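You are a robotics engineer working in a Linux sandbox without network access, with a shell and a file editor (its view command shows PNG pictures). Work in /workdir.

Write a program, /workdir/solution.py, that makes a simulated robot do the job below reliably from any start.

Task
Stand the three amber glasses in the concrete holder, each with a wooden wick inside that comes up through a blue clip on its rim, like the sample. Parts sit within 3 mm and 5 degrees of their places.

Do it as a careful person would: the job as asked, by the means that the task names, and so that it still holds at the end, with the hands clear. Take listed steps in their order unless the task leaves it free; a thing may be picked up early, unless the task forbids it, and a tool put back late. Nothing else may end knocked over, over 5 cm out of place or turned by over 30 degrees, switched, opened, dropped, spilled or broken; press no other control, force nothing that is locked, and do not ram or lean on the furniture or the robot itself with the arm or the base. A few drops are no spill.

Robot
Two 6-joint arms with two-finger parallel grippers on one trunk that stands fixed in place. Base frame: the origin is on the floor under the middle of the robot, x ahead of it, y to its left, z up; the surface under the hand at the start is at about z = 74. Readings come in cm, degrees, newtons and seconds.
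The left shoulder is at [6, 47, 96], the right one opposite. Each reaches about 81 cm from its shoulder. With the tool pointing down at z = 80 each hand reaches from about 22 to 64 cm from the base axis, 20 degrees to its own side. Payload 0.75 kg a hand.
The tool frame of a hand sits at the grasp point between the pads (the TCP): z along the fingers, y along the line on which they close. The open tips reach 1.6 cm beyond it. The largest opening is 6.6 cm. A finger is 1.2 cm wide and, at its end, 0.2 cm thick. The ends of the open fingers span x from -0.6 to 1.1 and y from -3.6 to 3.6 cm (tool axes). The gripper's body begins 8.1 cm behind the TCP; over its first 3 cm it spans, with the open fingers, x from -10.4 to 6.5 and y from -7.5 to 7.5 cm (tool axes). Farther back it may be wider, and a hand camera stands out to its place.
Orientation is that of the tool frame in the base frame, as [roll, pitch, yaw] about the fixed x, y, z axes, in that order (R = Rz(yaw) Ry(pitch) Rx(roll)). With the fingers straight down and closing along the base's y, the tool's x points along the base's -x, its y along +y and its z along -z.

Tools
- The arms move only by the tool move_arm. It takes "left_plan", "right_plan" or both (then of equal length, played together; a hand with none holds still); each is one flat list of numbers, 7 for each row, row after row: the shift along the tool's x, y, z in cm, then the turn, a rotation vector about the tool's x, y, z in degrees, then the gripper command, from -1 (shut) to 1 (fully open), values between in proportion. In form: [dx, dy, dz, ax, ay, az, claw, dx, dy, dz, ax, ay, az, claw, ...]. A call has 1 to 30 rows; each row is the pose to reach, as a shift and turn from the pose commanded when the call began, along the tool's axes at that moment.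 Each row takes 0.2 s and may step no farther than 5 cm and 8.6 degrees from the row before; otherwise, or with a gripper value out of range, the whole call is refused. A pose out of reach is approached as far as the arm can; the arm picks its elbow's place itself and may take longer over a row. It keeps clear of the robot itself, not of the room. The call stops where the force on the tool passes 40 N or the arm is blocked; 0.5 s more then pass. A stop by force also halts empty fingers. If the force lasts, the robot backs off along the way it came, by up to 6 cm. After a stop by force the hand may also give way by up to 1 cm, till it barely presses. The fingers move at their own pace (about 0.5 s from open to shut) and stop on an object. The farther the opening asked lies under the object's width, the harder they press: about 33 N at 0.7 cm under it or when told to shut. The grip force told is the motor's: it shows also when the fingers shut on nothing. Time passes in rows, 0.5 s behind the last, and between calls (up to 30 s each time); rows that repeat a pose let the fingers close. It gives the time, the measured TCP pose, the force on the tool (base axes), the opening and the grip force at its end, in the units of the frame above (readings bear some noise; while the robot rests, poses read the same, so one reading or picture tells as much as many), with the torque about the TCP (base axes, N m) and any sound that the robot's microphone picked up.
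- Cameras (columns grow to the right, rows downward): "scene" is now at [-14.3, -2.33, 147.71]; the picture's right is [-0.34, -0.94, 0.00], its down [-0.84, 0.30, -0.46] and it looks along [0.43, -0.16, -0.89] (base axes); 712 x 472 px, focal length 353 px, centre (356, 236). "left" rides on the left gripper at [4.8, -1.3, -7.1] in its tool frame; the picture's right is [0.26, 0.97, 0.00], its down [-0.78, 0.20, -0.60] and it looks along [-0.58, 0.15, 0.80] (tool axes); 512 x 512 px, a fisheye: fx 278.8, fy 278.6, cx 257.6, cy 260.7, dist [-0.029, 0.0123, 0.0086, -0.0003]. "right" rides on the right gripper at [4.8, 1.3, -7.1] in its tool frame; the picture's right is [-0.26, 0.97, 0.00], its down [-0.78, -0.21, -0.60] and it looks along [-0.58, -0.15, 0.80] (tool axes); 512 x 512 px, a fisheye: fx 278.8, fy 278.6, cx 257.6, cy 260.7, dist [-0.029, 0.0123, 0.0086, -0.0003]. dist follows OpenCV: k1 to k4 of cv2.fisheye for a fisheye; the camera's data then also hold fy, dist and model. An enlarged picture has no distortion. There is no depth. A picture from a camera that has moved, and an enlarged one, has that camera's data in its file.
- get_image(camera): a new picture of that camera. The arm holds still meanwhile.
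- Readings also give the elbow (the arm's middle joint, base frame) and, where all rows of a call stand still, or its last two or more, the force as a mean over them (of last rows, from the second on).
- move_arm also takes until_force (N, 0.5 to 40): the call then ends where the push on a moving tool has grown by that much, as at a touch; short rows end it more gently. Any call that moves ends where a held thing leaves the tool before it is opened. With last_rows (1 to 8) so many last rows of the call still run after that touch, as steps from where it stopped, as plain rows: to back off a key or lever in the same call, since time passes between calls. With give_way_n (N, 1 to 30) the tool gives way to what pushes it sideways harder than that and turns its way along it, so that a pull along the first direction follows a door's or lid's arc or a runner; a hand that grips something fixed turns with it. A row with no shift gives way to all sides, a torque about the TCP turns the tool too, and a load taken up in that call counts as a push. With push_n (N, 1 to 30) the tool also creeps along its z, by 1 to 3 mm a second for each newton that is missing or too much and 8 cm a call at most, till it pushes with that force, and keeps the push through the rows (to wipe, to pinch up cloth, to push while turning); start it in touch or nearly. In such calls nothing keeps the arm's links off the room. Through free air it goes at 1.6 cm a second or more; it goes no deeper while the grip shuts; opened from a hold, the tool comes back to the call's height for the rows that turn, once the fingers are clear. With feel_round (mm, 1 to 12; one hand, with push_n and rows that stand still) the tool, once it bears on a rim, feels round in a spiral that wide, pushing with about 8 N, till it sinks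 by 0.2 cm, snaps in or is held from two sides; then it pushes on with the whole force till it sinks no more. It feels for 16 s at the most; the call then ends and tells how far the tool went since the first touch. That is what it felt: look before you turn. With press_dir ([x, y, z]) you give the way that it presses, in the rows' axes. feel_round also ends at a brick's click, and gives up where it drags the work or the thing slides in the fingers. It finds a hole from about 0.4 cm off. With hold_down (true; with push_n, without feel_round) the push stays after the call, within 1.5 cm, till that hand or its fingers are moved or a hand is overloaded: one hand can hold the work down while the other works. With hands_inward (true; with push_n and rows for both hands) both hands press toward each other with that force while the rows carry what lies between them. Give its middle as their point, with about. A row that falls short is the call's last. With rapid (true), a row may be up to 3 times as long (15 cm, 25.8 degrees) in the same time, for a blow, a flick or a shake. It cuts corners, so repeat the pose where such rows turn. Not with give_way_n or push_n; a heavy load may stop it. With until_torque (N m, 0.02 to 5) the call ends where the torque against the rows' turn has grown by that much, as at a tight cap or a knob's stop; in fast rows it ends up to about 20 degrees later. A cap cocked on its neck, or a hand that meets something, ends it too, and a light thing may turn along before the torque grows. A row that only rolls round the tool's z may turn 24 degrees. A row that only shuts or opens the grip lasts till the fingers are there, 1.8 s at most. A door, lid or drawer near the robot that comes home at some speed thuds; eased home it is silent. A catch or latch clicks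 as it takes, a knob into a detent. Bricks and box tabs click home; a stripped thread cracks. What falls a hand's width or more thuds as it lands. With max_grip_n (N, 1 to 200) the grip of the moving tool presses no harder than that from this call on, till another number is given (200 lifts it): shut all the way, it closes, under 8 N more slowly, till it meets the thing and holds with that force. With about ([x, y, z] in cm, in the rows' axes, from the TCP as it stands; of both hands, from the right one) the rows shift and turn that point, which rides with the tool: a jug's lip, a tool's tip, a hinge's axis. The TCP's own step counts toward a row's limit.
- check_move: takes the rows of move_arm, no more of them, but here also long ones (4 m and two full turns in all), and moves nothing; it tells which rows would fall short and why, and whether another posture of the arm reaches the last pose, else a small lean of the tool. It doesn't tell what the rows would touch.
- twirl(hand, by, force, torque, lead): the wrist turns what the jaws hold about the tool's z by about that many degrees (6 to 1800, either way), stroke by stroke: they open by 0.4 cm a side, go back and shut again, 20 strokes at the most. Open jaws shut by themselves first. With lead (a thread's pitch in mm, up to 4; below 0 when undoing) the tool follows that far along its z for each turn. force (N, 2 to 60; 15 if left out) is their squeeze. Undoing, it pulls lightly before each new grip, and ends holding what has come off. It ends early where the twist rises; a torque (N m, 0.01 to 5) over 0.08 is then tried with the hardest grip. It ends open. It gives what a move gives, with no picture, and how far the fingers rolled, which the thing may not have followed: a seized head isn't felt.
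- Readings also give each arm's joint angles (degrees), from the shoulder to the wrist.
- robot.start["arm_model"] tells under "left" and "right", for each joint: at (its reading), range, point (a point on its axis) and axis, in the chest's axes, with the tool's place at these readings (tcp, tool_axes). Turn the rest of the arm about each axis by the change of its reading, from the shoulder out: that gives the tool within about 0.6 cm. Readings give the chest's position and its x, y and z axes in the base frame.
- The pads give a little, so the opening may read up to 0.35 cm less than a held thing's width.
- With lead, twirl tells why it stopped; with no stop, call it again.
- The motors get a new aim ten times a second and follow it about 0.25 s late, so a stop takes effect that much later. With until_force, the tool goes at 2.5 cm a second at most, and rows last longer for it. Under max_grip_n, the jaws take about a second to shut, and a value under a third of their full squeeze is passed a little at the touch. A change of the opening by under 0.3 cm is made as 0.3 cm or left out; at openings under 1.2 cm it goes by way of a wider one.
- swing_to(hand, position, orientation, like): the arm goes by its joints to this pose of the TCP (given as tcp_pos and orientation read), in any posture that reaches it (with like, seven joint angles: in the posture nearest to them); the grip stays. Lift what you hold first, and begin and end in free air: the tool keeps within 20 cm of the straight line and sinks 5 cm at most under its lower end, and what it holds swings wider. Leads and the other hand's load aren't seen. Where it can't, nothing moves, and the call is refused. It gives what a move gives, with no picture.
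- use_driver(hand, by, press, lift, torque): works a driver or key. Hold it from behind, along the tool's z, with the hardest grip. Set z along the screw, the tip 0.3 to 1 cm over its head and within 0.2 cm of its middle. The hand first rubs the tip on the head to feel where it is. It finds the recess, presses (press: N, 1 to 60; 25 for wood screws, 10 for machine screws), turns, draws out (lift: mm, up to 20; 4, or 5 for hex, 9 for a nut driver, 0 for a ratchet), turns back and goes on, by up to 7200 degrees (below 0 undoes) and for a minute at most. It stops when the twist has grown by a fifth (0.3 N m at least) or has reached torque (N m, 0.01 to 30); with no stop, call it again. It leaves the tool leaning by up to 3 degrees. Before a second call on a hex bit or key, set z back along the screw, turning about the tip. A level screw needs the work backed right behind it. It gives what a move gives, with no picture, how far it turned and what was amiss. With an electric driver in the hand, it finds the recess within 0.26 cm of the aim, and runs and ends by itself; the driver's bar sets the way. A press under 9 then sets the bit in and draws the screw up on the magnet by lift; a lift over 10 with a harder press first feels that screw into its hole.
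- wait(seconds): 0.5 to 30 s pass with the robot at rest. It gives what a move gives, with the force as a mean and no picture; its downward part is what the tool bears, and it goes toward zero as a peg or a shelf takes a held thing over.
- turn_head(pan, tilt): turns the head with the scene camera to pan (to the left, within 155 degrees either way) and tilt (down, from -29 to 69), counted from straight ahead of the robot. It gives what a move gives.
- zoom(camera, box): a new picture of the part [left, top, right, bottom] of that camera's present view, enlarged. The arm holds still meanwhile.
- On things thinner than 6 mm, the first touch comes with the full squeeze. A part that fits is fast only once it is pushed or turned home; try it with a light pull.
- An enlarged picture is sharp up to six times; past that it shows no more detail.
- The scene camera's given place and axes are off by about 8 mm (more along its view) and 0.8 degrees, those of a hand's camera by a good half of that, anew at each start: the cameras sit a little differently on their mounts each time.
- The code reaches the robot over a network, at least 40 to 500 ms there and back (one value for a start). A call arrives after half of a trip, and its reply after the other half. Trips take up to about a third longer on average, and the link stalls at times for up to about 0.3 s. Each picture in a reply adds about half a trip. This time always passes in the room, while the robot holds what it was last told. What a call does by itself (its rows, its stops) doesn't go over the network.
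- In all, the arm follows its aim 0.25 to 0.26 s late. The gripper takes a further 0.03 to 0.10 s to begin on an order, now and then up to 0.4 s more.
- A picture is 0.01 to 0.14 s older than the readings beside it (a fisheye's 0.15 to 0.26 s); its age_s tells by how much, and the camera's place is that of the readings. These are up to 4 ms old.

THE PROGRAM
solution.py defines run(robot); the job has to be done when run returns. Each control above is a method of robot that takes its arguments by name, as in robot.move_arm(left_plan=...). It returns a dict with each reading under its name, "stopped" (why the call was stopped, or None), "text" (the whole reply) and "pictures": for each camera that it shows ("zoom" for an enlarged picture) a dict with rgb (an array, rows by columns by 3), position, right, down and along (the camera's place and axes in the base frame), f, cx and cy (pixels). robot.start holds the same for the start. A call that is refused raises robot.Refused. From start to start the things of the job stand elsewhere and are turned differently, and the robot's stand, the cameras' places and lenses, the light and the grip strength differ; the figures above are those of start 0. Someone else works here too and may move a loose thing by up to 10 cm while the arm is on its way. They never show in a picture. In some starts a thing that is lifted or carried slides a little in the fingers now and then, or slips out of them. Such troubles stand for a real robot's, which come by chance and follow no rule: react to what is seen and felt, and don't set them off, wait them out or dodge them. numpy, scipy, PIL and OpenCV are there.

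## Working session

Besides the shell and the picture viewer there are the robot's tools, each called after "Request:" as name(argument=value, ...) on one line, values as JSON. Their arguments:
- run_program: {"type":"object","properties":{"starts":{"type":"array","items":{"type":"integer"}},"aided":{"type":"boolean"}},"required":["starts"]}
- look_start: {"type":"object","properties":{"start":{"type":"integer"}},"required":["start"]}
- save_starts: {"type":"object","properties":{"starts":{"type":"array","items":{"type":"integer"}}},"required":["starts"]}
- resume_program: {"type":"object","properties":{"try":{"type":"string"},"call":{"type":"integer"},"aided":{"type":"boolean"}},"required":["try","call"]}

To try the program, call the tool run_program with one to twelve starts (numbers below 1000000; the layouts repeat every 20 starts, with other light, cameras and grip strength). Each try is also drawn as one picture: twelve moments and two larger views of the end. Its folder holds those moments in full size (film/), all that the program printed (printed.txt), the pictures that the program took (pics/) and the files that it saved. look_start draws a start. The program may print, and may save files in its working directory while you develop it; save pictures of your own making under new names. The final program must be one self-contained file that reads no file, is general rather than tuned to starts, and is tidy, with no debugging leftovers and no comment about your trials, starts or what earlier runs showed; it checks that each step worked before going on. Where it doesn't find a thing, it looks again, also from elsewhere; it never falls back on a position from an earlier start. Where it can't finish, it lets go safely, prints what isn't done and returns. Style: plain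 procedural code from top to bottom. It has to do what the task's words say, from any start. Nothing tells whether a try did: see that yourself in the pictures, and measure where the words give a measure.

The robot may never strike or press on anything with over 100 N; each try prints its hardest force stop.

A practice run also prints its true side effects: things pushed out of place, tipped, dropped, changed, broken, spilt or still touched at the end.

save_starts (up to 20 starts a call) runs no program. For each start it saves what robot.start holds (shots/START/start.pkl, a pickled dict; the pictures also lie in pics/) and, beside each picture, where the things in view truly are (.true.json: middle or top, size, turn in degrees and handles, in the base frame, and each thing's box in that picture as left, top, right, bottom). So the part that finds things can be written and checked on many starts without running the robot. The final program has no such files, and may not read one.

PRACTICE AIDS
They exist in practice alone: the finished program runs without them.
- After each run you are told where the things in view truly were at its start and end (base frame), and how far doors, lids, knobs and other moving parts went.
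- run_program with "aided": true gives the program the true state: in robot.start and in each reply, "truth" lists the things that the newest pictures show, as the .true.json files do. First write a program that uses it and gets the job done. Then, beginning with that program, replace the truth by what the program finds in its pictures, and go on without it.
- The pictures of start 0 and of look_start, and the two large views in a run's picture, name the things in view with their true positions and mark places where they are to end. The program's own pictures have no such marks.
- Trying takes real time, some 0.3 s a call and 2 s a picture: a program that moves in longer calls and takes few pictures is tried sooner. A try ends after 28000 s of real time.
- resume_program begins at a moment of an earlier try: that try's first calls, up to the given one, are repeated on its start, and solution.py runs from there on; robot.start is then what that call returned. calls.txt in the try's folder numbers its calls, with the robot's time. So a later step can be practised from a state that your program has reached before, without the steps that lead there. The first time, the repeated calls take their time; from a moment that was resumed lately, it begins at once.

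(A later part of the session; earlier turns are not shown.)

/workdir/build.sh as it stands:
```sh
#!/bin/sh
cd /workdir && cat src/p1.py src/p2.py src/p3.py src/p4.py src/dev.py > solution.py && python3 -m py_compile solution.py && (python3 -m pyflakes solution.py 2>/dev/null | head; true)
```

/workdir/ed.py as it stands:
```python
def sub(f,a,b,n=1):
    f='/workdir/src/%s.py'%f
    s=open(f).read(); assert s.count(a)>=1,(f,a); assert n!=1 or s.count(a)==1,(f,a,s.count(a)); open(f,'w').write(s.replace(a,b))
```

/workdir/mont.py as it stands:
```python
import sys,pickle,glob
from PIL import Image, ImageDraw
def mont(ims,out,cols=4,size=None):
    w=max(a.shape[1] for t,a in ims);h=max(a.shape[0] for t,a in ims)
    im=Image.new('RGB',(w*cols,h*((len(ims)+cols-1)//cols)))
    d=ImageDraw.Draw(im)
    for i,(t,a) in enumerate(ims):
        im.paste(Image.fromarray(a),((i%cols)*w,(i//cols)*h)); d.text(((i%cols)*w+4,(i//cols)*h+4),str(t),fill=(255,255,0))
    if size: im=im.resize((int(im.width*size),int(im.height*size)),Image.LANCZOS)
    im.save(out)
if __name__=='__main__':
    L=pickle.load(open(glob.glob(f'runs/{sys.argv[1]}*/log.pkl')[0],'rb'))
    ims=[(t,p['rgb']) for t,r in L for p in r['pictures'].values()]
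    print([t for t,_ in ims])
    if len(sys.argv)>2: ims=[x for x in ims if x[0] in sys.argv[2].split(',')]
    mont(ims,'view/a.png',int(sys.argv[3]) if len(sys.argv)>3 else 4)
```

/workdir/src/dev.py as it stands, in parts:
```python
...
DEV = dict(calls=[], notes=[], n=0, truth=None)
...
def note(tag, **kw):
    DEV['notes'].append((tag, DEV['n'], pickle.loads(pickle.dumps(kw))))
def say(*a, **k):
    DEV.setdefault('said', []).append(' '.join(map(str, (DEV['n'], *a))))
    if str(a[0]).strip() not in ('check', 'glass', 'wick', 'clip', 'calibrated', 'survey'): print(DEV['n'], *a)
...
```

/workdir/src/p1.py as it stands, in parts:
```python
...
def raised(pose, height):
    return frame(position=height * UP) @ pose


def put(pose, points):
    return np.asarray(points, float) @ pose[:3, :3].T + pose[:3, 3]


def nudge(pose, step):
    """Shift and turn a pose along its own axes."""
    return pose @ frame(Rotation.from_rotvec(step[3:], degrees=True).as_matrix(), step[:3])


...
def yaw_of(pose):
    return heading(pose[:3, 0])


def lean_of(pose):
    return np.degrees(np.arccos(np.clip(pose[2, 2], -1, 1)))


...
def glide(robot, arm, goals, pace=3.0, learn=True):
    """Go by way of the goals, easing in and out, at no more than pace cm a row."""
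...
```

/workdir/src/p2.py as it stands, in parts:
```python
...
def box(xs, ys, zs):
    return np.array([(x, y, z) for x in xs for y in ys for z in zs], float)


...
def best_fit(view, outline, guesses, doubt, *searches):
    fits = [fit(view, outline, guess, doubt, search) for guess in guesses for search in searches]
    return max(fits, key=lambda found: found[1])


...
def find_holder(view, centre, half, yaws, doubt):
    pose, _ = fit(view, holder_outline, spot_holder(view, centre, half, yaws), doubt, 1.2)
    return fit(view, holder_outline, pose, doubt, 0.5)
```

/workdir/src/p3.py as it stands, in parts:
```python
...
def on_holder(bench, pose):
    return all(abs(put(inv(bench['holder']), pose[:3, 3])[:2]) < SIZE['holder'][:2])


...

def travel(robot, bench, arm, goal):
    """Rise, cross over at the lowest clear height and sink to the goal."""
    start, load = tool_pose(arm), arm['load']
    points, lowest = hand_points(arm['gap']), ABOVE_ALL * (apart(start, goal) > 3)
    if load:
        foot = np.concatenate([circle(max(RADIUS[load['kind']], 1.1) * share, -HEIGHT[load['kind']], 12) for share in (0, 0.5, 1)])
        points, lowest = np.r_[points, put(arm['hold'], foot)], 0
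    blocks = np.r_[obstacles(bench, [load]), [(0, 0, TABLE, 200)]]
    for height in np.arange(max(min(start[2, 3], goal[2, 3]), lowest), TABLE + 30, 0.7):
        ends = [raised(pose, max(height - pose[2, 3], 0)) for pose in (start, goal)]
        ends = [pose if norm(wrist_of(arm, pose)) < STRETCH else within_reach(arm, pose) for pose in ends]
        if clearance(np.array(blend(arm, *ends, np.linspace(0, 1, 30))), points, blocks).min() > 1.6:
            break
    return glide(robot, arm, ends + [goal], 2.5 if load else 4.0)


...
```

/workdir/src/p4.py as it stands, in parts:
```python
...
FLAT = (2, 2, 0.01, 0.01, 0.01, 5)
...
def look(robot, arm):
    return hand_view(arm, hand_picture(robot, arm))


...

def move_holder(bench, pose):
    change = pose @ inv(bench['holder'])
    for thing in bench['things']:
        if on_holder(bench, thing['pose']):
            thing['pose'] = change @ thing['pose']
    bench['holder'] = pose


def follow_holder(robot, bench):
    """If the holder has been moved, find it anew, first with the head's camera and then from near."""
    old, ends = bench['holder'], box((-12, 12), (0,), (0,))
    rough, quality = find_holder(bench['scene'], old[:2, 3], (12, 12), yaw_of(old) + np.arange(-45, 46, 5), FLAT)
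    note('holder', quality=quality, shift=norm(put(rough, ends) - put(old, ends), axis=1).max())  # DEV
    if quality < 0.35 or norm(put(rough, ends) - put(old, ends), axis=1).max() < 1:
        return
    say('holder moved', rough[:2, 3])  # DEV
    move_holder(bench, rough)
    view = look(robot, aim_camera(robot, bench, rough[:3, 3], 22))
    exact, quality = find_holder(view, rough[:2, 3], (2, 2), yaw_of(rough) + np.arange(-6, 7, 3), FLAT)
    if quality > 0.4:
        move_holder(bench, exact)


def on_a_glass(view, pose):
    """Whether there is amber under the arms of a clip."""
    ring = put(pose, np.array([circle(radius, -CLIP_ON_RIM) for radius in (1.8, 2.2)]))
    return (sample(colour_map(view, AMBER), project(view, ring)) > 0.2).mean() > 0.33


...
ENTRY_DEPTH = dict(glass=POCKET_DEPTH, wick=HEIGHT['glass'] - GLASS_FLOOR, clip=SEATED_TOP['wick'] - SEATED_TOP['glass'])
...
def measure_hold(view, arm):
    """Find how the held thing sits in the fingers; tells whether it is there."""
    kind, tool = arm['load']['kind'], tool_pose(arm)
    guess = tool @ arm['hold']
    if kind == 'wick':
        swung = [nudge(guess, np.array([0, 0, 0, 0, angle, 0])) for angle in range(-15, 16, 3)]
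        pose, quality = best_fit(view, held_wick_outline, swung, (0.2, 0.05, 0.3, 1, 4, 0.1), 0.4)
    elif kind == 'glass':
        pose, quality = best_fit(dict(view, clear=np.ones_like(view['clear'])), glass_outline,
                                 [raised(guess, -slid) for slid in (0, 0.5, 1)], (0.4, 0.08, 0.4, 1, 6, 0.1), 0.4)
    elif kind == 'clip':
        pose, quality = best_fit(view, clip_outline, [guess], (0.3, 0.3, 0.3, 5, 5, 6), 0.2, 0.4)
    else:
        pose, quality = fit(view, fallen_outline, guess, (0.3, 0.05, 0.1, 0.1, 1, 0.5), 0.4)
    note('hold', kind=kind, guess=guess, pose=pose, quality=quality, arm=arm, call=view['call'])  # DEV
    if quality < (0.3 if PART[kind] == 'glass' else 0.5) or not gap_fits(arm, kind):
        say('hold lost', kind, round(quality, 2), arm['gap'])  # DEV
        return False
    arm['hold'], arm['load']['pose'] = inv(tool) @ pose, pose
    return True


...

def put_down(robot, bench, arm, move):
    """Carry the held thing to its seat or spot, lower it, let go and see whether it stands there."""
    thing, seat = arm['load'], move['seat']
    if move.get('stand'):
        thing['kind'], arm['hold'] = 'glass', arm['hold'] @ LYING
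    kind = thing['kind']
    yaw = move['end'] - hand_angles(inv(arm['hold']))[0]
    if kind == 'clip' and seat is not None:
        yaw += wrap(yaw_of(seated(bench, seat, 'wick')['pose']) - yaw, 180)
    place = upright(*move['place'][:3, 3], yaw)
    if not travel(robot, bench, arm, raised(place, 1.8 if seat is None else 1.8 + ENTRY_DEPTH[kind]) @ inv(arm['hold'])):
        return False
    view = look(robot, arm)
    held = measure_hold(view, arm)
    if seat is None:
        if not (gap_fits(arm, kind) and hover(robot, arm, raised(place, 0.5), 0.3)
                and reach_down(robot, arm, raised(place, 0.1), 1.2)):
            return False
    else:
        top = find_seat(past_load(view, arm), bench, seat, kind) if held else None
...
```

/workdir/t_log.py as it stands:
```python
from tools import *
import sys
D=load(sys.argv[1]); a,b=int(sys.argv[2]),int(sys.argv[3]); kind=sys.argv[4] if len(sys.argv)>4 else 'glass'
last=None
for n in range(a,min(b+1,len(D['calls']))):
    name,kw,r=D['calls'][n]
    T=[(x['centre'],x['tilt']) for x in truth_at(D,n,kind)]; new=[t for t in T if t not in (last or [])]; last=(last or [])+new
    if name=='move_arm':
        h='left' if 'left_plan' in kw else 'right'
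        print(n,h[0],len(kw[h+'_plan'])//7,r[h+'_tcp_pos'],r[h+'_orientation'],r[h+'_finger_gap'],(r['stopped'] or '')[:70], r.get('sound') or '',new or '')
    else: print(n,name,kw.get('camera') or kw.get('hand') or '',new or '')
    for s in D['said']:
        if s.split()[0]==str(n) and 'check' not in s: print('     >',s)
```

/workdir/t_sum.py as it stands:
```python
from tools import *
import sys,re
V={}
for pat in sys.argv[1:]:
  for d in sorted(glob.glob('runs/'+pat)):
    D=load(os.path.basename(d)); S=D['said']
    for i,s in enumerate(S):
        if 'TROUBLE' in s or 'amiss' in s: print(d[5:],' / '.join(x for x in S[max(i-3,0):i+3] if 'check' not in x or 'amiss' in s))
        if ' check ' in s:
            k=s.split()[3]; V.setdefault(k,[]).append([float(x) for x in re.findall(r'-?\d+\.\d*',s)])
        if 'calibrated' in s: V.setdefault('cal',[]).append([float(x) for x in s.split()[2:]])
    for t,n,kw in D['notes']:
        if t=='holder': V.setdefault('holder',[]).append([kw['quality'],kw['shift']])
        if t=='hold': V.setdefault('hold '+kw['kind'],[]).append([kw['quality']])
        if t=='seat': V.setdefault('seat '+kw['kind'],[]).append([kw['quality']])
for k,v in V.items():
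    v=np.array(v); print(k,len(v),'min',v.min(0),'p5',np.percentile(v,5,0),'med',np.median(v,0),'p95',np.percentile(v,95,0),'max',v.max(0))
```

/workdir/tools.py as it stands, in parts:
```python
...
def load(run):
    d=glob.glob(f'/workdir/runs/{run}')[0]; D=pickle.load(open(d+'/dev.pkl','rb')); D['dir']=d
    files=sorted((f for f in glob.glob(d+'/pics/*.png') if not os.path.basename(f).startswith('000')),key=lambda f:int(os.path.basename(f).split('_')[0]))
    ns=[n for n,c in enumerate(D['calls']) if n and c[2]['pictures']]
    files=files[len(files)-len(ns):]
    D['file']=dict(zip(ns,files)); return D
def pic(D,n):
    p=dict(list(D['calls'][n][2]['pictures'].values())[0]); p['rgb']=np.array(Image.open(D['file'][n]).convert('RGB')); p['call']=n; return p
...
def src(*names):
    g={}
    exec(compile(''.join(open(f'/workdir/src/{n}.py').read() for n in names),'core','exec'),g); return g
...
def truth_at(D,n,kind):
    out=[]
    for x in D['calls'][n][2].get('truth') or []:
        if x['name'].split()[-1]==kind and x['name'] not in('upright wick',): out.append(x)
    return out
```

Request:
run_program(starts=[1,4,8,10,12,13,14,17], aided=true)

```text
start 1: the program ran to its end; ended at 1123 s after 405 calls; force stops 0; side effects: none; picture: runs/027_start1/film.png
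truly, at the start (base frame, cm): amber glass middle [41.8, 36.2, 76.9], turned 145.0 degrees; wooden wick middle [46.6, -4.3, 79.4], turned -78.0 degrees; blue centring clip middle [32.5, -17.7, 75.1], turned 33.0 degrees; amber glass middle [31.3, 17.1, 76.9], turned -38.0 degrees; wooden wick middle [46.9, -8.5, 79.4], turned -98.0 degrees; blue centring clip middle [33.8, -0.6, 75.1], turned -153.0 degrees; amber glass middle [32.6, 38.4, 76.9], turned -42.0 degrees; wooden wick middle [47.2, -12.6, 79.4], turned -71.0 degrees; blue centring clip middle [47.4, -26.2, 75.1], turned -159.0 degrees; wick rack middle [46.9, -8.5, 74.9], turned -86.0 degrees; desk socket switch middle [57.3, -15.5, 77.0], turned to 12.0 degrees (shut -12.0, open 12.0); warming table plug middle [57.6, -19.7, 78.0], turned 90.0 degrees; grey concrete holder middle [45.5, 13.0, 75.1], turned -90.0 degrees; green felt pad middle [58.0, 25.0, 75.1]; black bottle cap middle [66.0, 31.0, 83.2], turned 74.0 degrees; glued sample middle [46.1, 46.0, 79.5], turned -90.0 degrees
truly, at the end (base frame, cm): wooden wick middle [46.6, -4.3, 79.4], turned -78.0 degrees; blue centring clip middle [32.5, -17.7, 75.1], turned 33.0 degrees; amber glass middle [41.8, 4.0, 78.1], turned 4.0 degrees; wooden wick middle [46.9, -8.5, 79.4], turned -98.0 degrees; blue centring clip middle [33.8, -0.6, 75.1], turned -153.0 degrees; amber glass middle [30.9, 16.2, 78.1], turned -85.0 degrees; wooden wick middle [47.2, -12.6, 79.4], turned -71.0 degrees; blue centring clip middle [47.4, -26.2, 75.1], turned -159.0 degrees; glued sample middle [46.1, 46.0, 79.5], turned -90.0 degrees; gift box lid middle [60.0, 44.5, 77.1], turned 86.0 degrees; brown gift box middle [60.0, 44.5, 75.7], turned 86.0 degrees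; black bottle cap middle [66.0, 31.0, 83.2], turned 74.0 degrees; green felt pad middle [58.0, 25.0, 75.1]; warming table plug middle [57.6, -19.7, 78.0], turned 90.0 degrees; lavender oil bottle middle [66.0, 31.0, 78.8], turned 74.0 degrees; grey concrete holder middle [36.4, 10.0, 75.1], turned -48.0 degrees
truly, parts that move: desk socket switch turns from -12 (shut) to 12 (open) degrees: 12 at the start, 12 to 12 on the way, 12 at the end; scale power key slides from 0 (shut) to 2 (open) mm: -0 at the start, -0 to -0 on the way, -0 at the end; scale tare key slides from 0 (shut) to 2 (open) mm: -0 at the start, -0 to -0 on the way, -0 at the end; brown clothes peg jaw turns from 0 (shut) to 12 (open) degrees: -0 at the start, -0 to -0 on the way, -0 at the end
93 SLIP glass [44.3 25.3 84.2] ([43.6, 29.1, 76.9], 0) 0.0
93 TROUBLE
93 lost glass [44.43 25.15 84.15]
118 SLIP glass [45.6 21.1 83.3] ([45.6, 21.2, 78.1], 1) 4.83
118 stuck glass
118 TROUBLE
141 holder moved [36.53  9.83]
149 amiss 0 glass
155 amiss 1 glass
157 not seen glass [32.81 12.92]
157 TROUBLE
160 holder moved [36.53  9.83]
164 not seen glass [32.66 13.04]
164 TROUBLE
167 holder moved [36.53  9.83]
171 not seen glass [32.62 13.08]
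171 TROUBLE
175 holder moved [36.53  9.83]
188 hold lost glass 0.21 4.94
188 TROUBLE
193 SLIP glass [30.4  2.8 83.5] ([36.5, 10.0, 78.1], 0) 0.0
193 TROUBLE
193 lost glass [30.54  2.56 83.48]
197 holder moved [36.52  9.84]
234 SLIP glass [30.8 15.9 83.8] ([30.9, 16.1, 78.1], 0) 0.0
234 TROUBLE
234 lost glass [30.86 15.84 83.85]
306 nothing to take
326 TROUBLE
353 nothing to take
373 TROUBLE
Not done: the wick of pocket 1
Not done: the clip of pocket 1
Not done: the glass of pocket 2
Not done: the wick of pocket 2
Not done: the clip of pocket 2
Not done: the wick of pocket 3
Not done: the clip of pocket 3
calls 405 cpu 71

start 4: the program ran to its end; ended at 512 s after 234 calls; force stops 0; side effects: none; picture: runs/027_start4/film.png
truly, at the start (base frame, cm): amber glass middle [43.5, 17.9, 76.9], turned -26.0 degrees; wooden wick middle [44.4, -25.2, 79.4], turned -77.0 degrees; blue centring clip middle [40.9, 3.5, 75.1], turned -63.0 degrees; amber glass middle [34.6, 20.5, 76.9], turned -73.0 degrees; wooden wick middle [44.7, -29.4, 79.4], turned -97.0 degrees; blue centring clip middle [36.3, -20.2, 75.1], turned -113.0 degrees; amber glass middle [38.4, -8.0, 76.9], turned 132.0 degrees; wooden wick middle [45.0, -33.5, 79.4], turned -70.0 degrees; blue centring clip middle [31.7, -35.2, 74.7], turned 87.0 degrees; wick rack middle [44.7, -29.4, 74.9], turned -85.0 degrees; grey concrete holder middle [50.5, -2.0, 75.1], turned -90.0 degrees; desk socket switch middle [62.3, -30.5, 77.0], turned to 12.0 degrees (shut -12.0, open 12.0); glued sample middle [42.9, 33.1, 79.5], turned -81.0 degrees; warming table plug middle [62.6, -34.7, 78.0], turned 90.0 degrees; green felt pad middle [63.0, 10.0, 75.1]; black bottle cap middle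 [71.0, 16.0, 83.2], turned 74.0 degrees
truly, at the end (base frame, cm): amber glass middle [48.2, 3.9, 78.1], turned -73.0 degrees; wooden wick middle [44.4, -25.2, 79.4], turned -77.0 degrees; blue centring clip middle [40.9, 3.5, 75.1], turned -63.0 degrees; amber glass middle [49.6, -12.6, 78.1], turned -136.0 degrees; wooden wick middle [44.7, -29.4, 79.4], turned -97.0 degrees; blue centring clip middle [36.3, -20.2, 75.1], turned -113.0 degrees; amber glass middle [48.9, -4.4, 78.1], turned 82.0 degrees; wooden wick middle [45.0, -33.5, 79.4], turned -70.0 degrees; blue centring clip middle [31.7, -35.2, 74.7], turned 87.0 degrees; glued sample middle [42.9, 33.1, 79.5], turned -81.0 degrees; wick rack middle [44.7, -29.4, 74.9], turned -85.0 degrees; warming table plug middle [62.6, -34.7, 78.0], turned 90.0 degrees; desk socket switch middle [62.3, -30.5, 77.0], turned to 12.0 degrees (shut -12.0, open 12.0); gift box lid middle [65.0, 29.5, 77.1], turned 86.0 degrees; brown gift box middle [65.0, 29.5, 75.7], turned 86.0 degrees
truly, parts that move: desk socket switch turns from -12 (shut) to 12 (open) degrees: 12 at the start, 12 to 12 on the way, 12 at the end; brown clothes peg jaw turns from 0 (shut) to 12 (open) degrees: -0 at the start, -0 to -0 on the way, -0 at the end
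46 SLIP glass [50.1 -2.1 83.8] ([50.5, -1.9, 78.1], 0) 0.0
46 TROUBLE
46 lost glass [50.2  -2.08 83.82]
64 SLIP glass [50.  -1.8 83.3] ([50.0, -2.4, 79.0], 6) 0.41
64 TROUBLE
64 lost glass [51.07 -1.06 83.28]
88 SLIP glass [50.   6.2 82.4] ([50.2, 6.2, 78.1], 0) 4.85
88 stuck glass
88 TROUBLE
104 holder moved [48.55 -4.44]
125 SLIP glass [48.   3.7 82.4] ([48.3, 3.8, 78.1], 0) 4.92
125 stuck glass
125 TROUBLE
The left arm did not finish a move: stopped in row 8 (left hand): the held thing left the tool; the commanded pose is now the measured one
152 TROUBLE
152 lost glass [43.54 16.78 83.63]
Not done: the wick of pocket 1
Not done: the clip of pocket 1
Not done: the wick of pocket 2
Not done: the clip of pocket 2
Not done: the wick of pocket 3
Not done: the clip of pocket 3
calls 234 cpu 43

start 8: the program ran to its end; ended at 519 s after 213 calls; force stops 0; side effects: none; picture: runs/027_start8/film.png
truly, at the start (base frame, cm): amber glass middle [48.4, 21.7, 76.9], turned -141.0 degrees; wooden wick middle [38.9, -15.8, 79.4], turned -78.0 degrees; blue centring clip middle [35.1, 6.6, 75.1], turned -174.0 degrees; amber glass middle [32.8, 13.7, 76.9], turned -97.0 degrees; wooden wick middle [39.2, -20.0, 79.4], turned -98.0 degrees; blue centring clip middle [33.5, -3.8, 75.1], turned 87.0 degrees; amber glass middle [31.5, 21.6, 76.9], turned -153.0 degrees; wooden wick middle [39.5, -24.2, 79.4], turned -71.0 degrees; blue centring clip middle [30.4, -14.1, 75.1], turned 168.0 degrees; wick rack middle [39.2, -20.0, 74.9], turned -86.0 degrees; grey concrete holder middle [45.5, 3.0, 75.1], turned -90.0 degrees; glued sample middle [33.8, 35.0, 79.5], turned -110.0 degrees; desk socket switch middle [57.3, -25.5, 77.0], turned to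 12.0 degrees (shut -12.0, open 12.0); warming table plug middle [57.6, -29.7, 78.0], turned 90.0 degrees; green felt pad middle [58.0, 15.0, 75.1]; black bottle cap middle [66.0, 21.0, 83.2], turned 74.0 degrees
truly, at the end (base frame, cm): amber glass middle [45.4, 11.2, 78.1], turned -19.0 degrees; wooden wick middle [38.9, -15.8, 79.4], turned -78.0 degrees; blue centring clip middle [35.0, 6.6, 75.1], turned -174.0 degrees; amber glass middle [45.4, -5.2, 78.1], turned -73.0 degrees; wooden wick middle [39.2, -20.0, 79.4], turned -98.0 degrees; blue centring clip middle [33.5, -3.8, 75.1], turned 87.0 degrees; amber glass middle [45.5, 2.9, 78.1], turned -118.0 degrees; wooden wick middle [39.5, -24.2, 79.4], turned -71.0 degrees; blue centring clip middle [30.4, -14.1, 75.1], turned 168.0 degrees; glued sample middle [33.8, 35.0, 79.5], turned -110.0 degrees; wick rack middle [39.2, -20.0, 74.9], turned -86.0 degrees; warming table plug middle [57.6, -29.7, 78.0], turned 90.0 degrees; gift box lid middle [60.0, 34.5, 77.1], turned 86.0 degrees; brown gift box middle [60.0, 34.5, 75.7], turned 86.0 degrees; desk socket switch middle [57.3, -25.5, 77.0], turned to 12.0 degrees (shut -12.0, open 12.0); black bottle cap middle [66.0, 21.0, 83.2], turned 74.0 degrees
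truly, parts that move: desk socket switch turns from -12 (shut) to 12 (open) degrees: 12 at the start, 12 to 12 on the way, 12 at the end; brown clothes peg jaw turns from 0 (shut) to 12 (open) degrees: -0 at the start, -0 to -0 on the way, -0 at the end
69 SLIP glass [45.2  3.3 83.9] ([42.9, 6.6, 79.1], 0) 0.0
69 TROUBLE
69 lost glass [45.28  3.16 83.92]
91 SLIP glass [45.1  3.2 83.9] ([45.1, 4.1, 79.1], 11) 4.81
91 TROUBLE
142 SLIP glass [47.1 18.3 84.3] ([48.1, 21.7, 76.9], 0) 0.0
142 TROUBLE
142 lost glass [47.14 18.24 84.25]
166 SLIP glass [46.5 16.6 83.7] ([47.8, 20.7, 76.9], 0) 0.0
166 TROUBLE
166 lost glass [46.53 16.59 83.67]
Not done: the wick of pocket 1
Not done: the clip of pocket 1
Not done: the wick of pocket 2
Not done: the clip of pocket 2
Not done: the wick of pocket 3
Not done: the clip of pocket 3
calls 213 cpu 38

start 10: the program ran to its end; ended at 295 s after 163 calls; force stops 0; side effects: none; picture: runs/027_start10/film.png
truly, at the start (base frame, cm): amber glass middle [33.6, 37.3, 76.9], turned -165.0 degrees; wooden wick middle [50.1, -15.1, 79.4], turned -92.0 degrees; blue centring clip middle [36.0, -7.6, 75.1], turned 60.0 degrees; amber glass middle [28.5, 14.1, 76.9], turned 89.0 degrees; wooden wick middle [49.4, -19.2, 79.4], turned -112.0 degrees; blue centring clip middle [35.2, -16.9, 75.1], turned 66.0 degrees; amber glass middle [34.4, 22.6, 76.9], turned 19.0 degrees; wooden wick middle [48.7, -23.4, 79.4], turned -85.0 degrees; blue centring clip middle [39.8, -32.8, 75.1], turned 170.0 degrees; grey concrete holder middle [45.5, 3.0, 75.1], turned -90.0 degrees; glued sample middle [44.7, 31.4, 79.5], turned -91.0 degrees; wick rack middle [49.4, -19.2, 74.9], turned -100.0 degrees; green felt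 pad middle [58.0, 15.0, 75.1]; black bottle cap middle [66.0, 21.0, 83.2], turned 74.0 degrees; desk socket switch middle [57.3, -25.5, 77.0], turned to 12.0 degrees (shut -12.0, open 12.0); warming table plug middle [57.6, -29.7, 78.0], turned 90.0 degrees
truly, at the end (base frame, cm): amber glass middle [33.6, 37.3, 76.9], turned -165.0 degrees; wooden wick middle [50.1, -15.1, 79.4], turned -92.0 degrees; blue centring clip middle [34.0, -5.1, 75.1], turned 112.0 degrees; amber glass middle [36.3, -12.9, 76.5], turned -48.0 degrees; wooden wick middle [49.4, -19.2, 79.4], turned -112.0 degrees; blue centring clip middle [35.5, -17.5, 75.1], turned 66.0 degrees; amber glass middle [31.0, 4.4, 78.1], turned -1.0 degrees; wooden wick middle [48.7, -23.4, 79.4], turned -85.0 degrees; blue centring clip middle [39.8, -32.8, 75.1], turned 170.0 degrees; glued sample middle [44.7, 31.4, 79.5], turned -91.0 degrees; warming table plug middle [57.6, -29.7, 78.0], turned 90.0 degrees; gift box lid middle [60.0, 34.5, 77.1], turned 86.0 degrees; desk socket switch middle [57.3, -25.5, 77.0], turned to 12.0 degrees (shut -12.0, open 12.0); brown gift box middle [60.0, 34.5, 75.7], turned 86.0 degrees; wick rack middle [49.4, -19.2, 74.9], turned -100.0 degrees; grey concrete holder middle [36.3, 10.7, 75.1], turned -131.0 degrees
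truly, parts that move: desk socket switch turns from -12 (shut) to 12 (open) degrees: 12 at the start, 12 to 12 on the way, 12 at the end; brown clothes peg jaw turns from 0 (shut) to 12 (open) degrees: -0 at the start, -0 to -0 on the way, -0 at the end
48 SLIP glass [45.4 -5.6 83.2] ([45.6, -5.2, 78.2], 1) 4.9
48 TROUBLE
69 holder moved [36.49 10.56]
77 fallen [30.82  4.93 80.53] 79.93031712912868 88.5591414247186
77 fallen [31.  5.] right 10 0 None
92 SLIP glass [ 29.7 -18.2  82.8] ([36.3, -12.9, 76.5], 90) 0.0
92 TROUBLE
92 lost glass [ 29.74 -18.32  82.91]
113 SLIP glass [31.   4.3 82.5] ([30.9, 4.5, 78.1], 0) 4.9
113 stuck glass
113 TROUBLE
115 TROUBLE
117 TROUBLE
119 TROUBLE
121 TROUBLE
123 TROUBLE
125 TROUBLE
127 TROUBLE
129 TROUBLE
131 TROUBLE
133 TROUBLE
135 TROUBLE
137 TROUBLE
139 TROUBLE
141 TROUBLE
143 TROUBLE
145 TROUBLE
147 TROUBLE
149 TROUBLE
151 TROUBLE
153 TROUBLE
155 TROUBLE
157 TROUBLE
Not done: the glass of pocket 1
Not done: the wick of pocket 1
Not done: the clip of pocket 1
Not done: the glass of pocket 2
Not done: the wick of pocket 2
Not done: the clip of pocket 2
Not done: the glass of pocket 3
Not done: the wick of pocket 3
Not done: the clip of pocket 3
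calls 163 cpu 32

start 12: the program ran to its end; ended at 499 s after 217 calls; force stops 0; side effects: none; picture: runs/027_start12/film.png
truly, at the start (base frame, cm): amber glass middle [53.8, 30.2, 76.9], turned -90.0 degrees; wooden wick middle [50.8, -7.7, 79.4], turned -64.0 degrees; blue centring clip middle [46.8, 3.2, 75.1], turned 102.0 degrees; amber glass middle [44.4, 24.3, 76.9], turned -32.0 degrees; wooden wick middle [52.1, -11.7, 79.4], turned -84.0 degrees; blue centring clip middle [41.4, -5.7, 75.1], turned 174.0 degrees; amber glass middle [42.7, 44.1, 76.9], turned 122.0 degrees; wooden wick middle [53.4, -15.7, 79.4], turned -57.0 degrees; blue centring clip middle [48.8, -26.1, 75.1], turned -107.0 degrees; wick rack middle [52.1, -11.7, 74.9], turned -72.0 degrees; grey concrete holder middle [55.5, 13.0, 75.1], turned -90.0 degrees; desk socket switch middle [67.3, -15.5, 77.0], turned to 12.0 degrees (shut -12.0, open 12.0); glued sample middle [54.2, 41.5, 79.5], turned -87.0 degrees; warming table plug middle [67.6, -19.7, 78.0], turned 90.0 degrees
truly, at the end (base frame, cm): amber glass middle [55.5, 21.3, 78.1], turned -90.0 degrees; wooden wick middle [50.8, -7.7, 79.4], turned -64.0 degrees; blue centring clip middle [46.8, 3.2, 75.1], turned 102.0 degrees; amber glass middle [55.4, 4.9, 78.1], turned -9.0 degrees; wooden wick middle [52.1, -11.7, 79.4], turned -84.0 degrees; blue centring clip middle [41.4, -5.7, 75.1], turned 174.0 degrees; amber glass middle [55.4, 13.1, 78.1], turned 130.0 degrees; wooden wick middle [53.4, -15.7, 79.4], turned -57.0 degrees; blue centring clip middle [48.8, -26.1, 75.1], turned -107.0 degrees; glued sample middle [54.2, 41.5, 79.5], turned -87.0 degrees; gift box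 lid middle [70.0, 44.5, 77.1], turned 86.0 degrees
truly, parts that move: desk socket switch turns from -12 (shut) to 12 (open) degrees: 12 at the start, 12 to 12 on the way, 12 at the end; brown clothes peg jaw turns from 0 (shut) to 12 (open) degrees: -0 at the start, -0 to -0 on the way, -0 at the end
48 SLIP glass [55.7  4.3 83.7] ([55.5, 4.8, 78.1], 0) 0.0
48 TROUBLE
48 lost glass [55.63  4.31 83.69]
88 SLIP glass [55.8 12.3 83.9] ([55.5, 13.0, 78.1], 0) 0.0
88 TROUBLE
88 lost glass [55.68 12.42 83.48]
112 SLIP glass [55.7 12.3 82.7] ([55.4, 13.1, 78.2], 0) 4.92
112 stuck glass
112 TROUBLE
145 SLIP glass [55.7 12.2 82.5] ([55.4, 13.0, 78.1], 1) 4.83
145 stuck glass
145 TROUBLE
Not done: the wick of pocket 1
Not done: the clip of pocket 1
Not done: the wick of pocket 2
Not done: the clip of pocket 2
Not done: the wick of pocket 3
Not done: the clip of pocket 3
calls 217 cpu 41

start 13: the program ran to its end; ended at 284 s after 112 calls; force stops 0; side effects: none; picture: runs/027_start13/film.png
truly, at the start (base frame, cm): amber glass middle [53.7, 27.3, 76.9], turned -112.0 degrees; wooden wick middle [56.2, -14.4, 79.4], turned -82.0 degrees; blue centring clip middle [42.7, -25.4, 75.1], turned 80.0 degrees; amber glass middle [46.8, 6.1, 76.9], turned 162.0 degrees; wooden wick middle [56.2, -18.6, 79.4], turned -102.0 degrees; blue centring clip middle [44.6, -3.7, 75.1], turned -93.0 degrees; amber glass middle [38.3, 17.2, 76.9], turned -60.0 degrees; wooden wick middle [56.2, -22.8, 79.4], turned -75.0 degrees; blue centring clip middle [55.6, -31.8, 75.1], turned 40.0 degrees; grey concrete holder middle [55.5, 3.0, 75.1], turned -90.0 degrees; wick rack middle [56.2, -18.6, 74.9], turned -90.0 degrees
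truly, at the end (base frame, cm): amber glass middle [55.4, 11.2, 78.1], turned 158.0 degrees; wooden wick middle [56.2, -14.4, 79.4], turned -82.0 degrees; blue centring clip middle [42.7, -25.4, 75.1], turned 80.0 degrees; amber glass middle [55.6, -5.2, 78.1], turned 142.0 degrees; wooden wick middle [56.2, -18.6, 79.4], turned -102.0 degrees; blue centring clip middle [44.6, -3.7, 75.1], turned -93.0 degrees; amber glass middle [55.4, 3.0, 78.1], turned -90.0 degrees; wooden wick middle [56.2, -22.8, 79.4], turned -75.0 degrees; blue centring clip middle [55.6, -31.8, 75.1], turned 40.0 degrees; glued sample middle [51.3, 37.1, 79.5], turned -97.0 degrees; wick rack middle [56.2, -18.6, 74.9], turned -90.0 degrees; warming table plug middle [67.6, -29.7, 78.0], turned 90.0 degrees; gift box lid middle [70.0, 34.5, 77.1], turned 86.0 degrees
truly, parts that move: desk socket switch turns from -12 (shut) to 12 (open) degrees: 12 at the start, 12 to 12 on the way, 12 at the end; brown clothes peg jaw turns from 0 (shut) to 12 (open) degrees: -0 at the start, -0 to -0 on the way, -0 at the end
Not done: the wick of pocket 1
Not done: the clip of pocket 1
Not done: the wick of pocket 2
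Not done: the clip of pocket 2
Not done: the wick of pocket 3
Not done: the clip of pocket 3
calls 112 cpu 16

start 14: the program ran to its end; ended at 585 s after 238 calls; force stops 0; side effects: none; picture: runs/027_start14/film.png
truly, at the start (base frame, cm): amber glass middle [53.5, 21.8, 76.9], turned -135.0 degrees; wooden wick middle [46.4, -20.1, 79.4], turned -65.0 degrees; blue centring clip middle [40.4, 3.5, 75.1], turned 155.0 degrees; amber glass middle [42.6, 21.8, 76.9], turned -37.0 degrees; wooden wick middle [47.7, -24.1, 79.4], turned -85.0 degrees; blue centring clip middle [39.0, -8.2, 75.1], turned 57.0 degrees; amber glass middle [32.1, 18.6, 76.9], turned 7.0 degrees; wooden wick middle [49.0, -28.1, 79.4], turned -58.0 degrees; blue centring clip middle [36.8, -31.3, 75.1], turned -65.0 degrees; wick rack middle [47.7, -24.1, 74.9], turned -73.0 degrees; desk socket switch middle [62.3, -25.5, 77.0], turned to 12.0 degrees (shut -12.0, open 12.0); warming table plug middle [62.6, -29.7, 78.0], turned 90.0 degrees; grey concrete holder middle [50.5, 3.0, 75.1], turned -90.0 degrees
truly, at the end (base frame, cm): amber glass middle [50.1, 11.1, 78.1], turned -105.0 degrees; wooden wick middle [46.4, -20.1, 79.4], turned -65.0 degrees; blue centring clip middle [40.3, 3.8, 75.1], turned 155.0 degrees; amber glass middle [50.2, -5.2, 78.1], turned -20.0 degrees; wooden wick middle [47.7, -24.1, 79.4], turned -85.0 degrees; blue centring clip middle [37.5, -9.4, 75.1], turned 59.0 degrees; amber glass middle [50.1, 2.8, 78.1], turned 78.0 degrees; wooden wick middle [49.0, -28.1, 79.4], turned -58.0 degrees; blue centring clip middle [36.8, -31.3, 75.1], turned -65.0 degrees; glued sample middle [44.0, 38.0, 79.5], turned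 -97.0 degrees; wick rack middle [47.7, -24.1, 74.9], turned -73.0 degrees; warming table plug middle [62.6, -29.7, 78.0], turned 90.0 degrees; gift box lid middle [65.0, 34.5, 77.1], turned 86.0 degrees; desk socket switch middle [62.3, -25.5, 77.0], turned to 12.0 degrees (shut -12.0, open 12.0); brown gift box middle [65.0, 34.5, 75.7], turned 86.0 degrees
truly, parts that move: desk socket switch turns from -12 (shut) to 12 (open) degrees: 12 at the start, 12 to 12 on the way, 12 at the end; brown clothes peg jaw turns from 0 (shut) to 12 (open) degrees: -0 at the start, -0 to -0 on the way, -0 at the end
47 SLIP glass [51.  -5.2 84. ] ([49.0, -1.6, 79.1], 0) 0.0
47 TROUBLE
47 lost glass [51.14 -5.31 83.96]
67 SLIP glass [51.   3.1 82.7] ([50.5, 3.1, 78.1], 0) 4.84
67 TROUBLE
96 SLIP glass [47.5  1.8 84.2] ([41.7, -5.2, 76.5], 90) 0.0
96 TROUBLE
96 lost glass [47.71  1.63 84.23]
132 fallen [42.39 -5.57 79.28] -63.51524365509634 -62.409080372062746
132 fallen [42. -6.] left 25 -20 None
147 SLIP glass [36.1 12.1 83.8] ([35.9, 10.8, 76.5], 90) 0.0
147 TROUBLE
147 lost glass [36.12 12.14 83.69]
162 fallen [36.55 10.36 79.21] -99.22050086749383 -98.48517194717948
162 fallen [37. 10.] left -40 0 None
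176 hold lost glass 0.28 4.93
Not done: the wick of pocket 1
Not done: the clip of pocket 1
Not done: the wick of pocket 2
Not done: the clip of pocket 2
Not done: the wick of pocket 3
Not done: the clip of pocket 3
calls 238 cpu 41

start 17: the program ran to its end; ended at 237 s after 86 calls; force stops 0; side effects: none; picture: runs/027_start17/film.png
truly, at the start (base frame, cm): amber glass middle [49.3, 27.5, 76.9], turned -16.0 degrees; wooden wick middle [45.7, -10.3, 79.4], turned -48.0 degrees; blue centring clip middle [36.6, 9.1, 75.1], turned 119.0 degrees; amber glass middle [41.1, 24.5, 76.9], turned -162.0 degrees; wooden wick middle [48.1, -13.8, 79.4], turned -68.0 degrees; blue centring clip middle [40.5, -27.3, 75.1], turned 145.0 degrees; amber glass middle [32.9, 30.1, 76.9], turned -99.0 degrees; wooden wick middle [50.4, -17.3, 79.4], turned -41.0 degrees; blue centring clip middle [40.7, -0.3, 75.1], turned -134.0 degrees; wick rack middle [48.1, -13.8, 74.9], turned -56.0 degrees; grey concrete holder middle [50.5, 8.0, 75.1], turned -90.0 degrees; glued sample middle [49.9, 42.2, 79.5], turned -99.0 degrees; black bottle cap middle [71.0, 26.0, 83.2], turned 74.0 degrees; green felt pad middle [63.0, 20.0, 75.1]; gift box lid middle [65.0, 39.5, 77.1], turned 86.0 degrees; desk socket switch middle [62.3, -20.5, 77.0], turned to 12.0 degrees (shut -12.0, open 12.0)
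truly, at the end (base frame, cm): amber glass middle [49.3, 27.5, 76.9], turned -16.0 degrees; wooden wick middle [41.7, -14.7, 79.4], turned -16.0 degrees; blue centring clip middle [36.6, 9.1, 75.1], turned 119.0 degrees; amber glass middle [40.1, 14.1, 76.9], turned 127.0 degrees; wooden wick middle [45.6, -16.5, 79.4], turned -35.0 degrees; blue centring clip middle [40.5, -27.3, 75.1], turned 145.0 degrees; amber glass middle [32.9, 30.1, 76.9], turned -99.0 degrees; wooden wick middle [49.4, -18.2, 79.4], turned -9.0 degrees; blue centring clip middle [33.7, -1.8, 75.1], turned -175.0 degrees; glued sample middle [49.9, 42.2, 79.5], turned -99.0 degrees; wick rack middle [45.6, -16.5, 74.9], turned -24.0 degrees; gift box lid middle [65.0, 39.5, 77.1], turned 86.0 degrees; brown gift box middle [65.0, 39.5, 75.7], turned 86.0 degrees; warming table plug middle [62.6, -24.7, 78.0], turned 90.0 degrees; desk socket switch middle [62.3, -20.5, 77.0], turned to 12.0 degrees (shut -12.0, open 12.0)
truly, parts that move: desk socket switch turns from -12 (shut) to 12 (open) degrees: 12 at the start, 12 to 12 on the way, 12 at the end; scale power key slides from 0 (shut) to 2 (open) mm: -0 at the start, -0 to -0 on the way, -0 at the end; brown clothes peg jaw turns from 0 (shut) to 12 (open) degrees: -0 at the start, -0 to -0 on the way, -0 at the end
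48 SLIP glass [51.4  0.3 83.3] ([50.6, -0.3, 78.2], 2) 4.82
48 stuck glass
48 TROUBLE
51 not arrived [ 1.   -1.77  1.43  1.09  1.63  0.7 ]
51 TROUBLE
65 holder moved [41.18 -0.37]
71 nothing to take
71 TROUBLE
78 nothing to take
78 TROUBLE
Not done: the glass of pocket 1
Not done: the wick of pocket 1
Not done: the clip of pocket 1
Not done: the glass of pocket 2
Not done: the wick of pocket 2
Not done: the clip of pocket 2
Not done: the glass of pocket 3
Not done: the wick of pocket 3
Not done: the clip of pocket 3
calls 86 cpu 33
```

```bash
cd /workdir && python3 t_sum.py '019*' '026*' 2>/dev/null | grep -E '^(holder|hold|seat|rim|wick|clip|cal)' ; python3 - <<'E'
from ed import sub
sub('p3','''def travel(robot, bench, arm, goal):
    """Rise, cross over at the lowest clear height and sink to the goal."""''','''def travel(robot, bench, arm, goal, margin=1.6):
    """Rise, cross over at the lowest height that leaves the margin and sink to the goal."""''')
sub('p3',"points, blocks).min() > 1.6:","points, blocks).min() > margin:")
sub('p4','''def put_down(robot, bench, arm, move):''','''def put_down(robot, bench, arm, move, margin=1.6):''')
sub('p4','''    if not travel(robot, bench, arm, raised(place, 1.8 if seat is None else 1.8 + ENTRY_DEPTH[kind]) @ inv(arm['hold'])):
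''','''    above = raised(place, margin + 0.2 + (0 if seat is None else ENTRY_DEPTH[kind]))
    if not travel(robot, bench, arm, above @ inv(arm['hold']), margin):
''')
sub('p4','''                put_down(robot, bench, arm, move)
            if arm['load']:''','''                put_down(robot, bench, arm, move, margin=4)     # it may have slid down in the fingers
            if arm['load']:''')
sub('p4',"for slid in (0, 0.5, 1)]","for slid in (0, 0.5, 1, 1.5, 2)]")
s=open('src/p4.py').read()
a=s.index('def move_holder('); b=s.index('def on_a_glass(')
s=s[:a]+'''def follow_holder(bench):
    """If the head's camera shows that the holder has been moved, take it there with all that is on it."""
    old, ends = bench['holder'], box((-12, 12), (0,), (0,))
    new, quality = find_holder(bench['scene'], old[:2, 3], (12, 12), yaw_of(old) + np.arange(-45, 46, 5), FLAT)
    note('holder', quality=quality, shift=norm(put(new, ends) - put(old, ends), axis=1).max())  # DEV
    if quality > 0.35 and norm(put(new, ends) - put(old, ends), axis=1).max() > 0.7:
        say('holder moved', new[:2, 3])  # DEV
        for thing in bench['things']:
            if on_holder(bench, thing['pose']):
                thing['pose'] = new @ inv(old) @ thing['pose']
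        bench['holder'] = new


'''+s[b:]
open('src/p4.py','w').write(s)
sub('p4',"    follow_holder(robot, bench)\n","    follow_holder(bench)\n")
E
python3 t_log.py 027_start14 160 182 glass | cut -c1-170;  python3 t_log.py 027_start1 184 190 glass | cut -c1-170; python3 - <<'E'
from tools import *
A=load('027_start14'); B=load('027_start1')
Image.fromarray(np.hstack([pic(A,176)['rgb'],pic(B,188)['rgb']])).save('view/a.png')
E
```

```text
cal 18 min [ 9.  9. 12.] p5 [ 9.    9.   12.85] med [10.  10.  18.5] p95 [10.   10.   30.05] max [10. 10. 53.]
rim 183 min [ 0.63  0.1  -0.29] p5 [ 0.71  0.21 -0.2 ] med [ 0.86  1.1  -0.06] p95 [0.96 2.5  0.1 ] max [0.97 5.6  0.28]
wick 27 min [ 0.62 -0.04 -0.14] p5 [ 0.65 -0.03 -0.12] med [ 0.73  0.1  -0.03] p95 [0.77 0.19 0.07] max [0.81 0.23 0.14]
clip 54 min [ 0.77  0.68  0.1  -0.1  -0.15  1.17] p5 [ 0.86  0.74  0.2  -0.08 -0.11  1.31] med [0.93 0.91 0.6  0.07 0.   1.41] p95 [0.95 0.98 0.93 0.17 0.12 1.49] max [0.96 0.99 1.9  0.29 0.14 1.55]
holder 91 min [0.63 0.  ] p5 [0.67 0.  ] med [0.73 0.08] p95 [0.87 0.47] max [0.91 0.55]
hold glass 163 min [0.53] p5 [0.6] med [0.82] p95 [0.89] max [0.91]
seat glass 60 min [0.6] p5 [0.63] med [0.83] p95 [0.9] max [0.91]
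hold wick 82 min [0.7] p5 [0.81] med [0.92] p95 [0.97] max [0.98]
seat wick 27 min [0.57] p5 [0.59] med [0.81] p95 [0.96] max [0.97]
hold clip 66 min [0.75] p5 [0.85] med [0.93] p95 [0.98] max [0.98]
seat clip 27 min [0.62] p5 [0.67] med [0.83] p95 [0.95] max [0.95]
hold fallen 11 min [0.21] p5 [0.32] med [0.62] p95 [0.73] max [0.75]
160 get_image right [([53.5, 21.8, 76.9], 0), ([35.9, 10.8, 76.5], 90), ([50.1, 2.8, 78.1], 0)]
161 r 16 [35.63, 4.58, 88.14] [-179.7, 13.3, -111.1] 6.6   
162 get_image right 
     > 162 fallen [36.55 10.36 79.21] -99.22050086749383 -98.48517194717948
     > 162 fallen [37. 10.] left -40 0 None
163 r 29 [33.71, -41.99, 102.89] [-179.3, -1.0, -179.9] 6.6   
164 l 2 [33.35, 42.32, 102.82] [179.0, -1.1, 179.1] 6.6   
165 l 30 [35.24, 11.3, 89.6] [-179.9, -39.2, 83.7] 6.6   
166 l 10 [36.27, 9.62, 82.61] [-179.5, -40.8, 78.9] 6.6   
167 get_image left 
168 l 12 [36.23, 9.91, 79.23] [-179.5, -41.5, 79.2] 6.6   
169 l 7 [36.41, 9.98, 78.28] [179.9, -40.9, 79.5] 6.6   
170 l 7 [36.37, 10.1, 77.36] [-179.6, -41.4, 79.1] 6.6   
171 l 5 [36.38, 10.03, 77.36] [180.0, -41.4, 79.3] 4.93   [([36.1, 10.8, 76.5], 90)]
172 l 10 [36.24, 10.1, 79.06] [-179.7, -41.6, 79.0] 4.93   [([35.9, 10.9, 78.2], 91)]
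173 get_image left 
174 l 30 [33.31, -14.93, 82.93] [179.0, 35.7, 121.4] 4.93   [([33.2, -15.6, 82.3], 14)]
175 l 15 [35.48, -17.06, 79.13] [178.8, 49.1, 128.1] 4.93   [([35.6, -17.8, 78.6], 2)]
176 get_image left [([35.5, -17.8, 78.6], 2)]
     > 176 hold lost glass 0.28 4.93
177 l 6 [35.48, -17.2, 78.61] [178.7, 48.9, 127.9] 4.93   [([35.6, -18.0, 78.0], 2)]
178 l 6 [35.55, -17.21, 78.03] [178.4, 49.1, 127.1] 4.93   [([35.6, -18.0, 77.5], 2)]
179 l 7 [35.63, -17.18, 77.56] [178.5, 49.1, 127.6] 4.93   [([35.7, -18.0, 77.0], 2)]
180 l 2 [35.6, -17.19, 77.55] [178.8, 49.0, 127.9] 6.04   [([35.6, -17.9, 76.9], 0)]
181 l 16 [35.45, -17.06, 82.39] [178.6, 48.4, 127.6] 6.04   
182 l 2 [35.47, -17.07, 82.51] [178.4, 48.4, 127.4] 6.6   
184 l 7 [31.78, 15.64, 81.42] [179.9, 15.0, 132.4] 6.57   [([30.7, 16.2, 78.8], 24), ([41.9, 3.8, 78.1], 0), ([36.4, 9.9, 78.1], 0)]
185 l 7 [31.67, 15.65, 80.62] [-179.8, 14.9, 132.6] 6.57   
186 l 5 [31.67, 15.44, 80.68] [-179.7, 15.3, 132.6] 5.17   [([30.9, 16.3, 78.8], 24), ([36.5, 10.0, 78.1], 0)]
187 l 10 [31.85, 15.66, 82.8] [-180.0, 15.1, 132.2] 4.94   [([31.0, 16.7, 80.7], 22)]
188 get_image left 
     > 188 hold lost glass 0.21 4.94
     > 188 TROUBLE
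189 zoom scene [([31.0, 16.7, 80.8], 22)]
190 zoom scene [([31.1, 16.7, 80.8], 22)]
```

View /workdir/view/a.png

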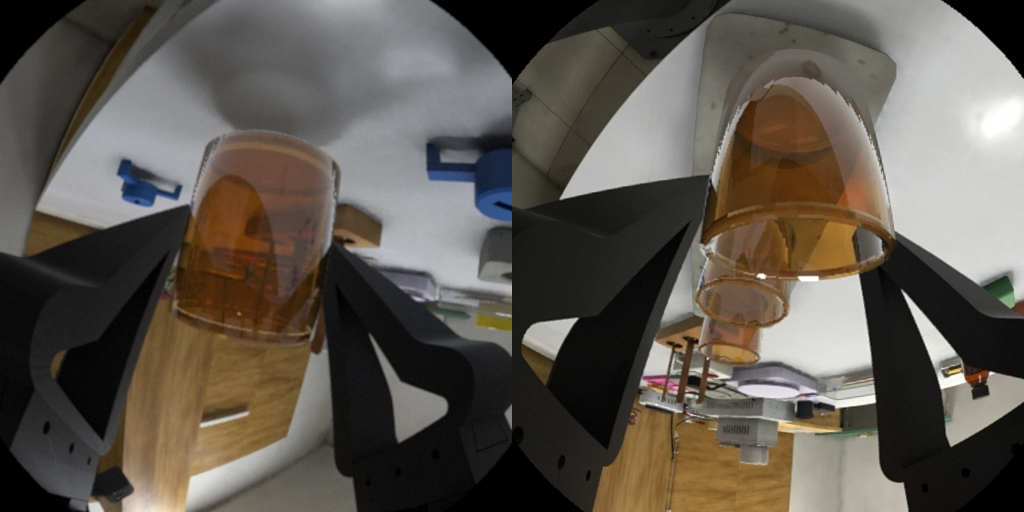

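```bash
cd /workdir && python3 - <<'E'
from ed import sub
sub('p4','''        pose, quality = best_fit(dict(view, clear=np.ones_like(view['clear'])), glass_outline,
                                 [raised(guess, -slid) for slid in (0, 0.5, 1, 1.5, 2)], (0.4, 0.08, 0.4, 1, 6, 0.1), 0.4)
''','''        slid = [nudge(guess, np.array([0, 0, -drop, 0, angle, 0])) for drop in (0, 0.6, 1.2, 1.8) for angle in (0, 18, -18)]
        pose, quality = best_fit(dict(view, clear=np.ones_like(view['clear'])), glass_outline, slid,
                                 (0.4, 0.08, 0.4, 1, 6, 0.1), 0.4)
''')
sub('p4','''    return glide(robot, arm, [raised(goal, 2.0)], 0.7, learn=False) and measure_hold(look(robot, arm), arm)
''','''    return (glide(robot, arm, [raised(goal, 2.0)], 0.7, learn=False) and measure_hold(look(robot, arm), arm)
            and (kind != 'glass' or lean_of(thing['pose']) < 8))
''')
E
cat > t_hold.py <<'E'
from tools import *
import sys
g=src('p1','p2','p3','p4'); g['say']=lambda *a:None; N=[]; g['note']=lambda t,**k:N.append(k)
E=[]
for d in sorted(sum((glob.glob('runs/'+p) for p in sys.argv[1:]),[])):
    D=load(os.path.basename(d))
    for t,n,kw in D['notes']:
        if t=='hold' and kw['kind']=='glass' and kw['arm']['gap']>4:
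            arm=kw['arm']; arm['hold']=np.linalg.inv(g['tool_pose'](arm))@kw['guess']
            g['measure_hold'](g['hand_view'](arm,pic(D,kw['call'])),arm); k=N[-1]
            T=min(truth_at(D,kw['call'],'glass'),key=lambda x:np.linalg.norm(np.array(x['centre'])-k['pose'][:3,3]+[0,0,2.9]),default=None)
            s=g['step_between'](kw['pose'],k['pose'])
            if np.linalg.norm(s[:3])>.1 or abs(s[4])>1.5 or k['quality']<.5: print(d[5:],n,'old %.2f new %.2f'%(kw['quality'],k['quality']),s,'lean',round(g['lean_of'](k['pose'])),k['pose'][2,3].round(1),T and (T['centre'][2]+2.9,T['tilt']))
            E.append(k['quality'])
print(len(E))
E
time python3 t_hold.py '026*' '027*'
```

```text
027_start1 188 old 0.21 new 0.49 [ 0.45  0.14  0.11 -4.2   7.62  0.24] lean 20 83.4 (83.60000000000001, 22)
027_start10 52 old 0.36 new 0.36 [ 0.   -0.   -0.    0.02 -0.02 -0.  ] lean 15 80.7 (81.60000000000001, 56)
027_start13 70 old 0.51 new 0.45 [ 0.78 -0.08 -0.29  0.5  -1.87 -0.  ] lean 4 81.4 (81.7, 0)
027_start14 176 old 0.28 new 0.31 [ -0.54   0.06   0.23  -0.87 -42.61   0.02] lean 26 80.8 (81.5, 2)
027_start17 55 old 0.41 new 0.86 [ -0.59  -0.03  -0.01  -1.88 -23.48   0.47] lean 46 79.7 (80.60000000000001, 46)
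173
real	1m16.352s
user	1m14.457s
sys	0m0.648s
```

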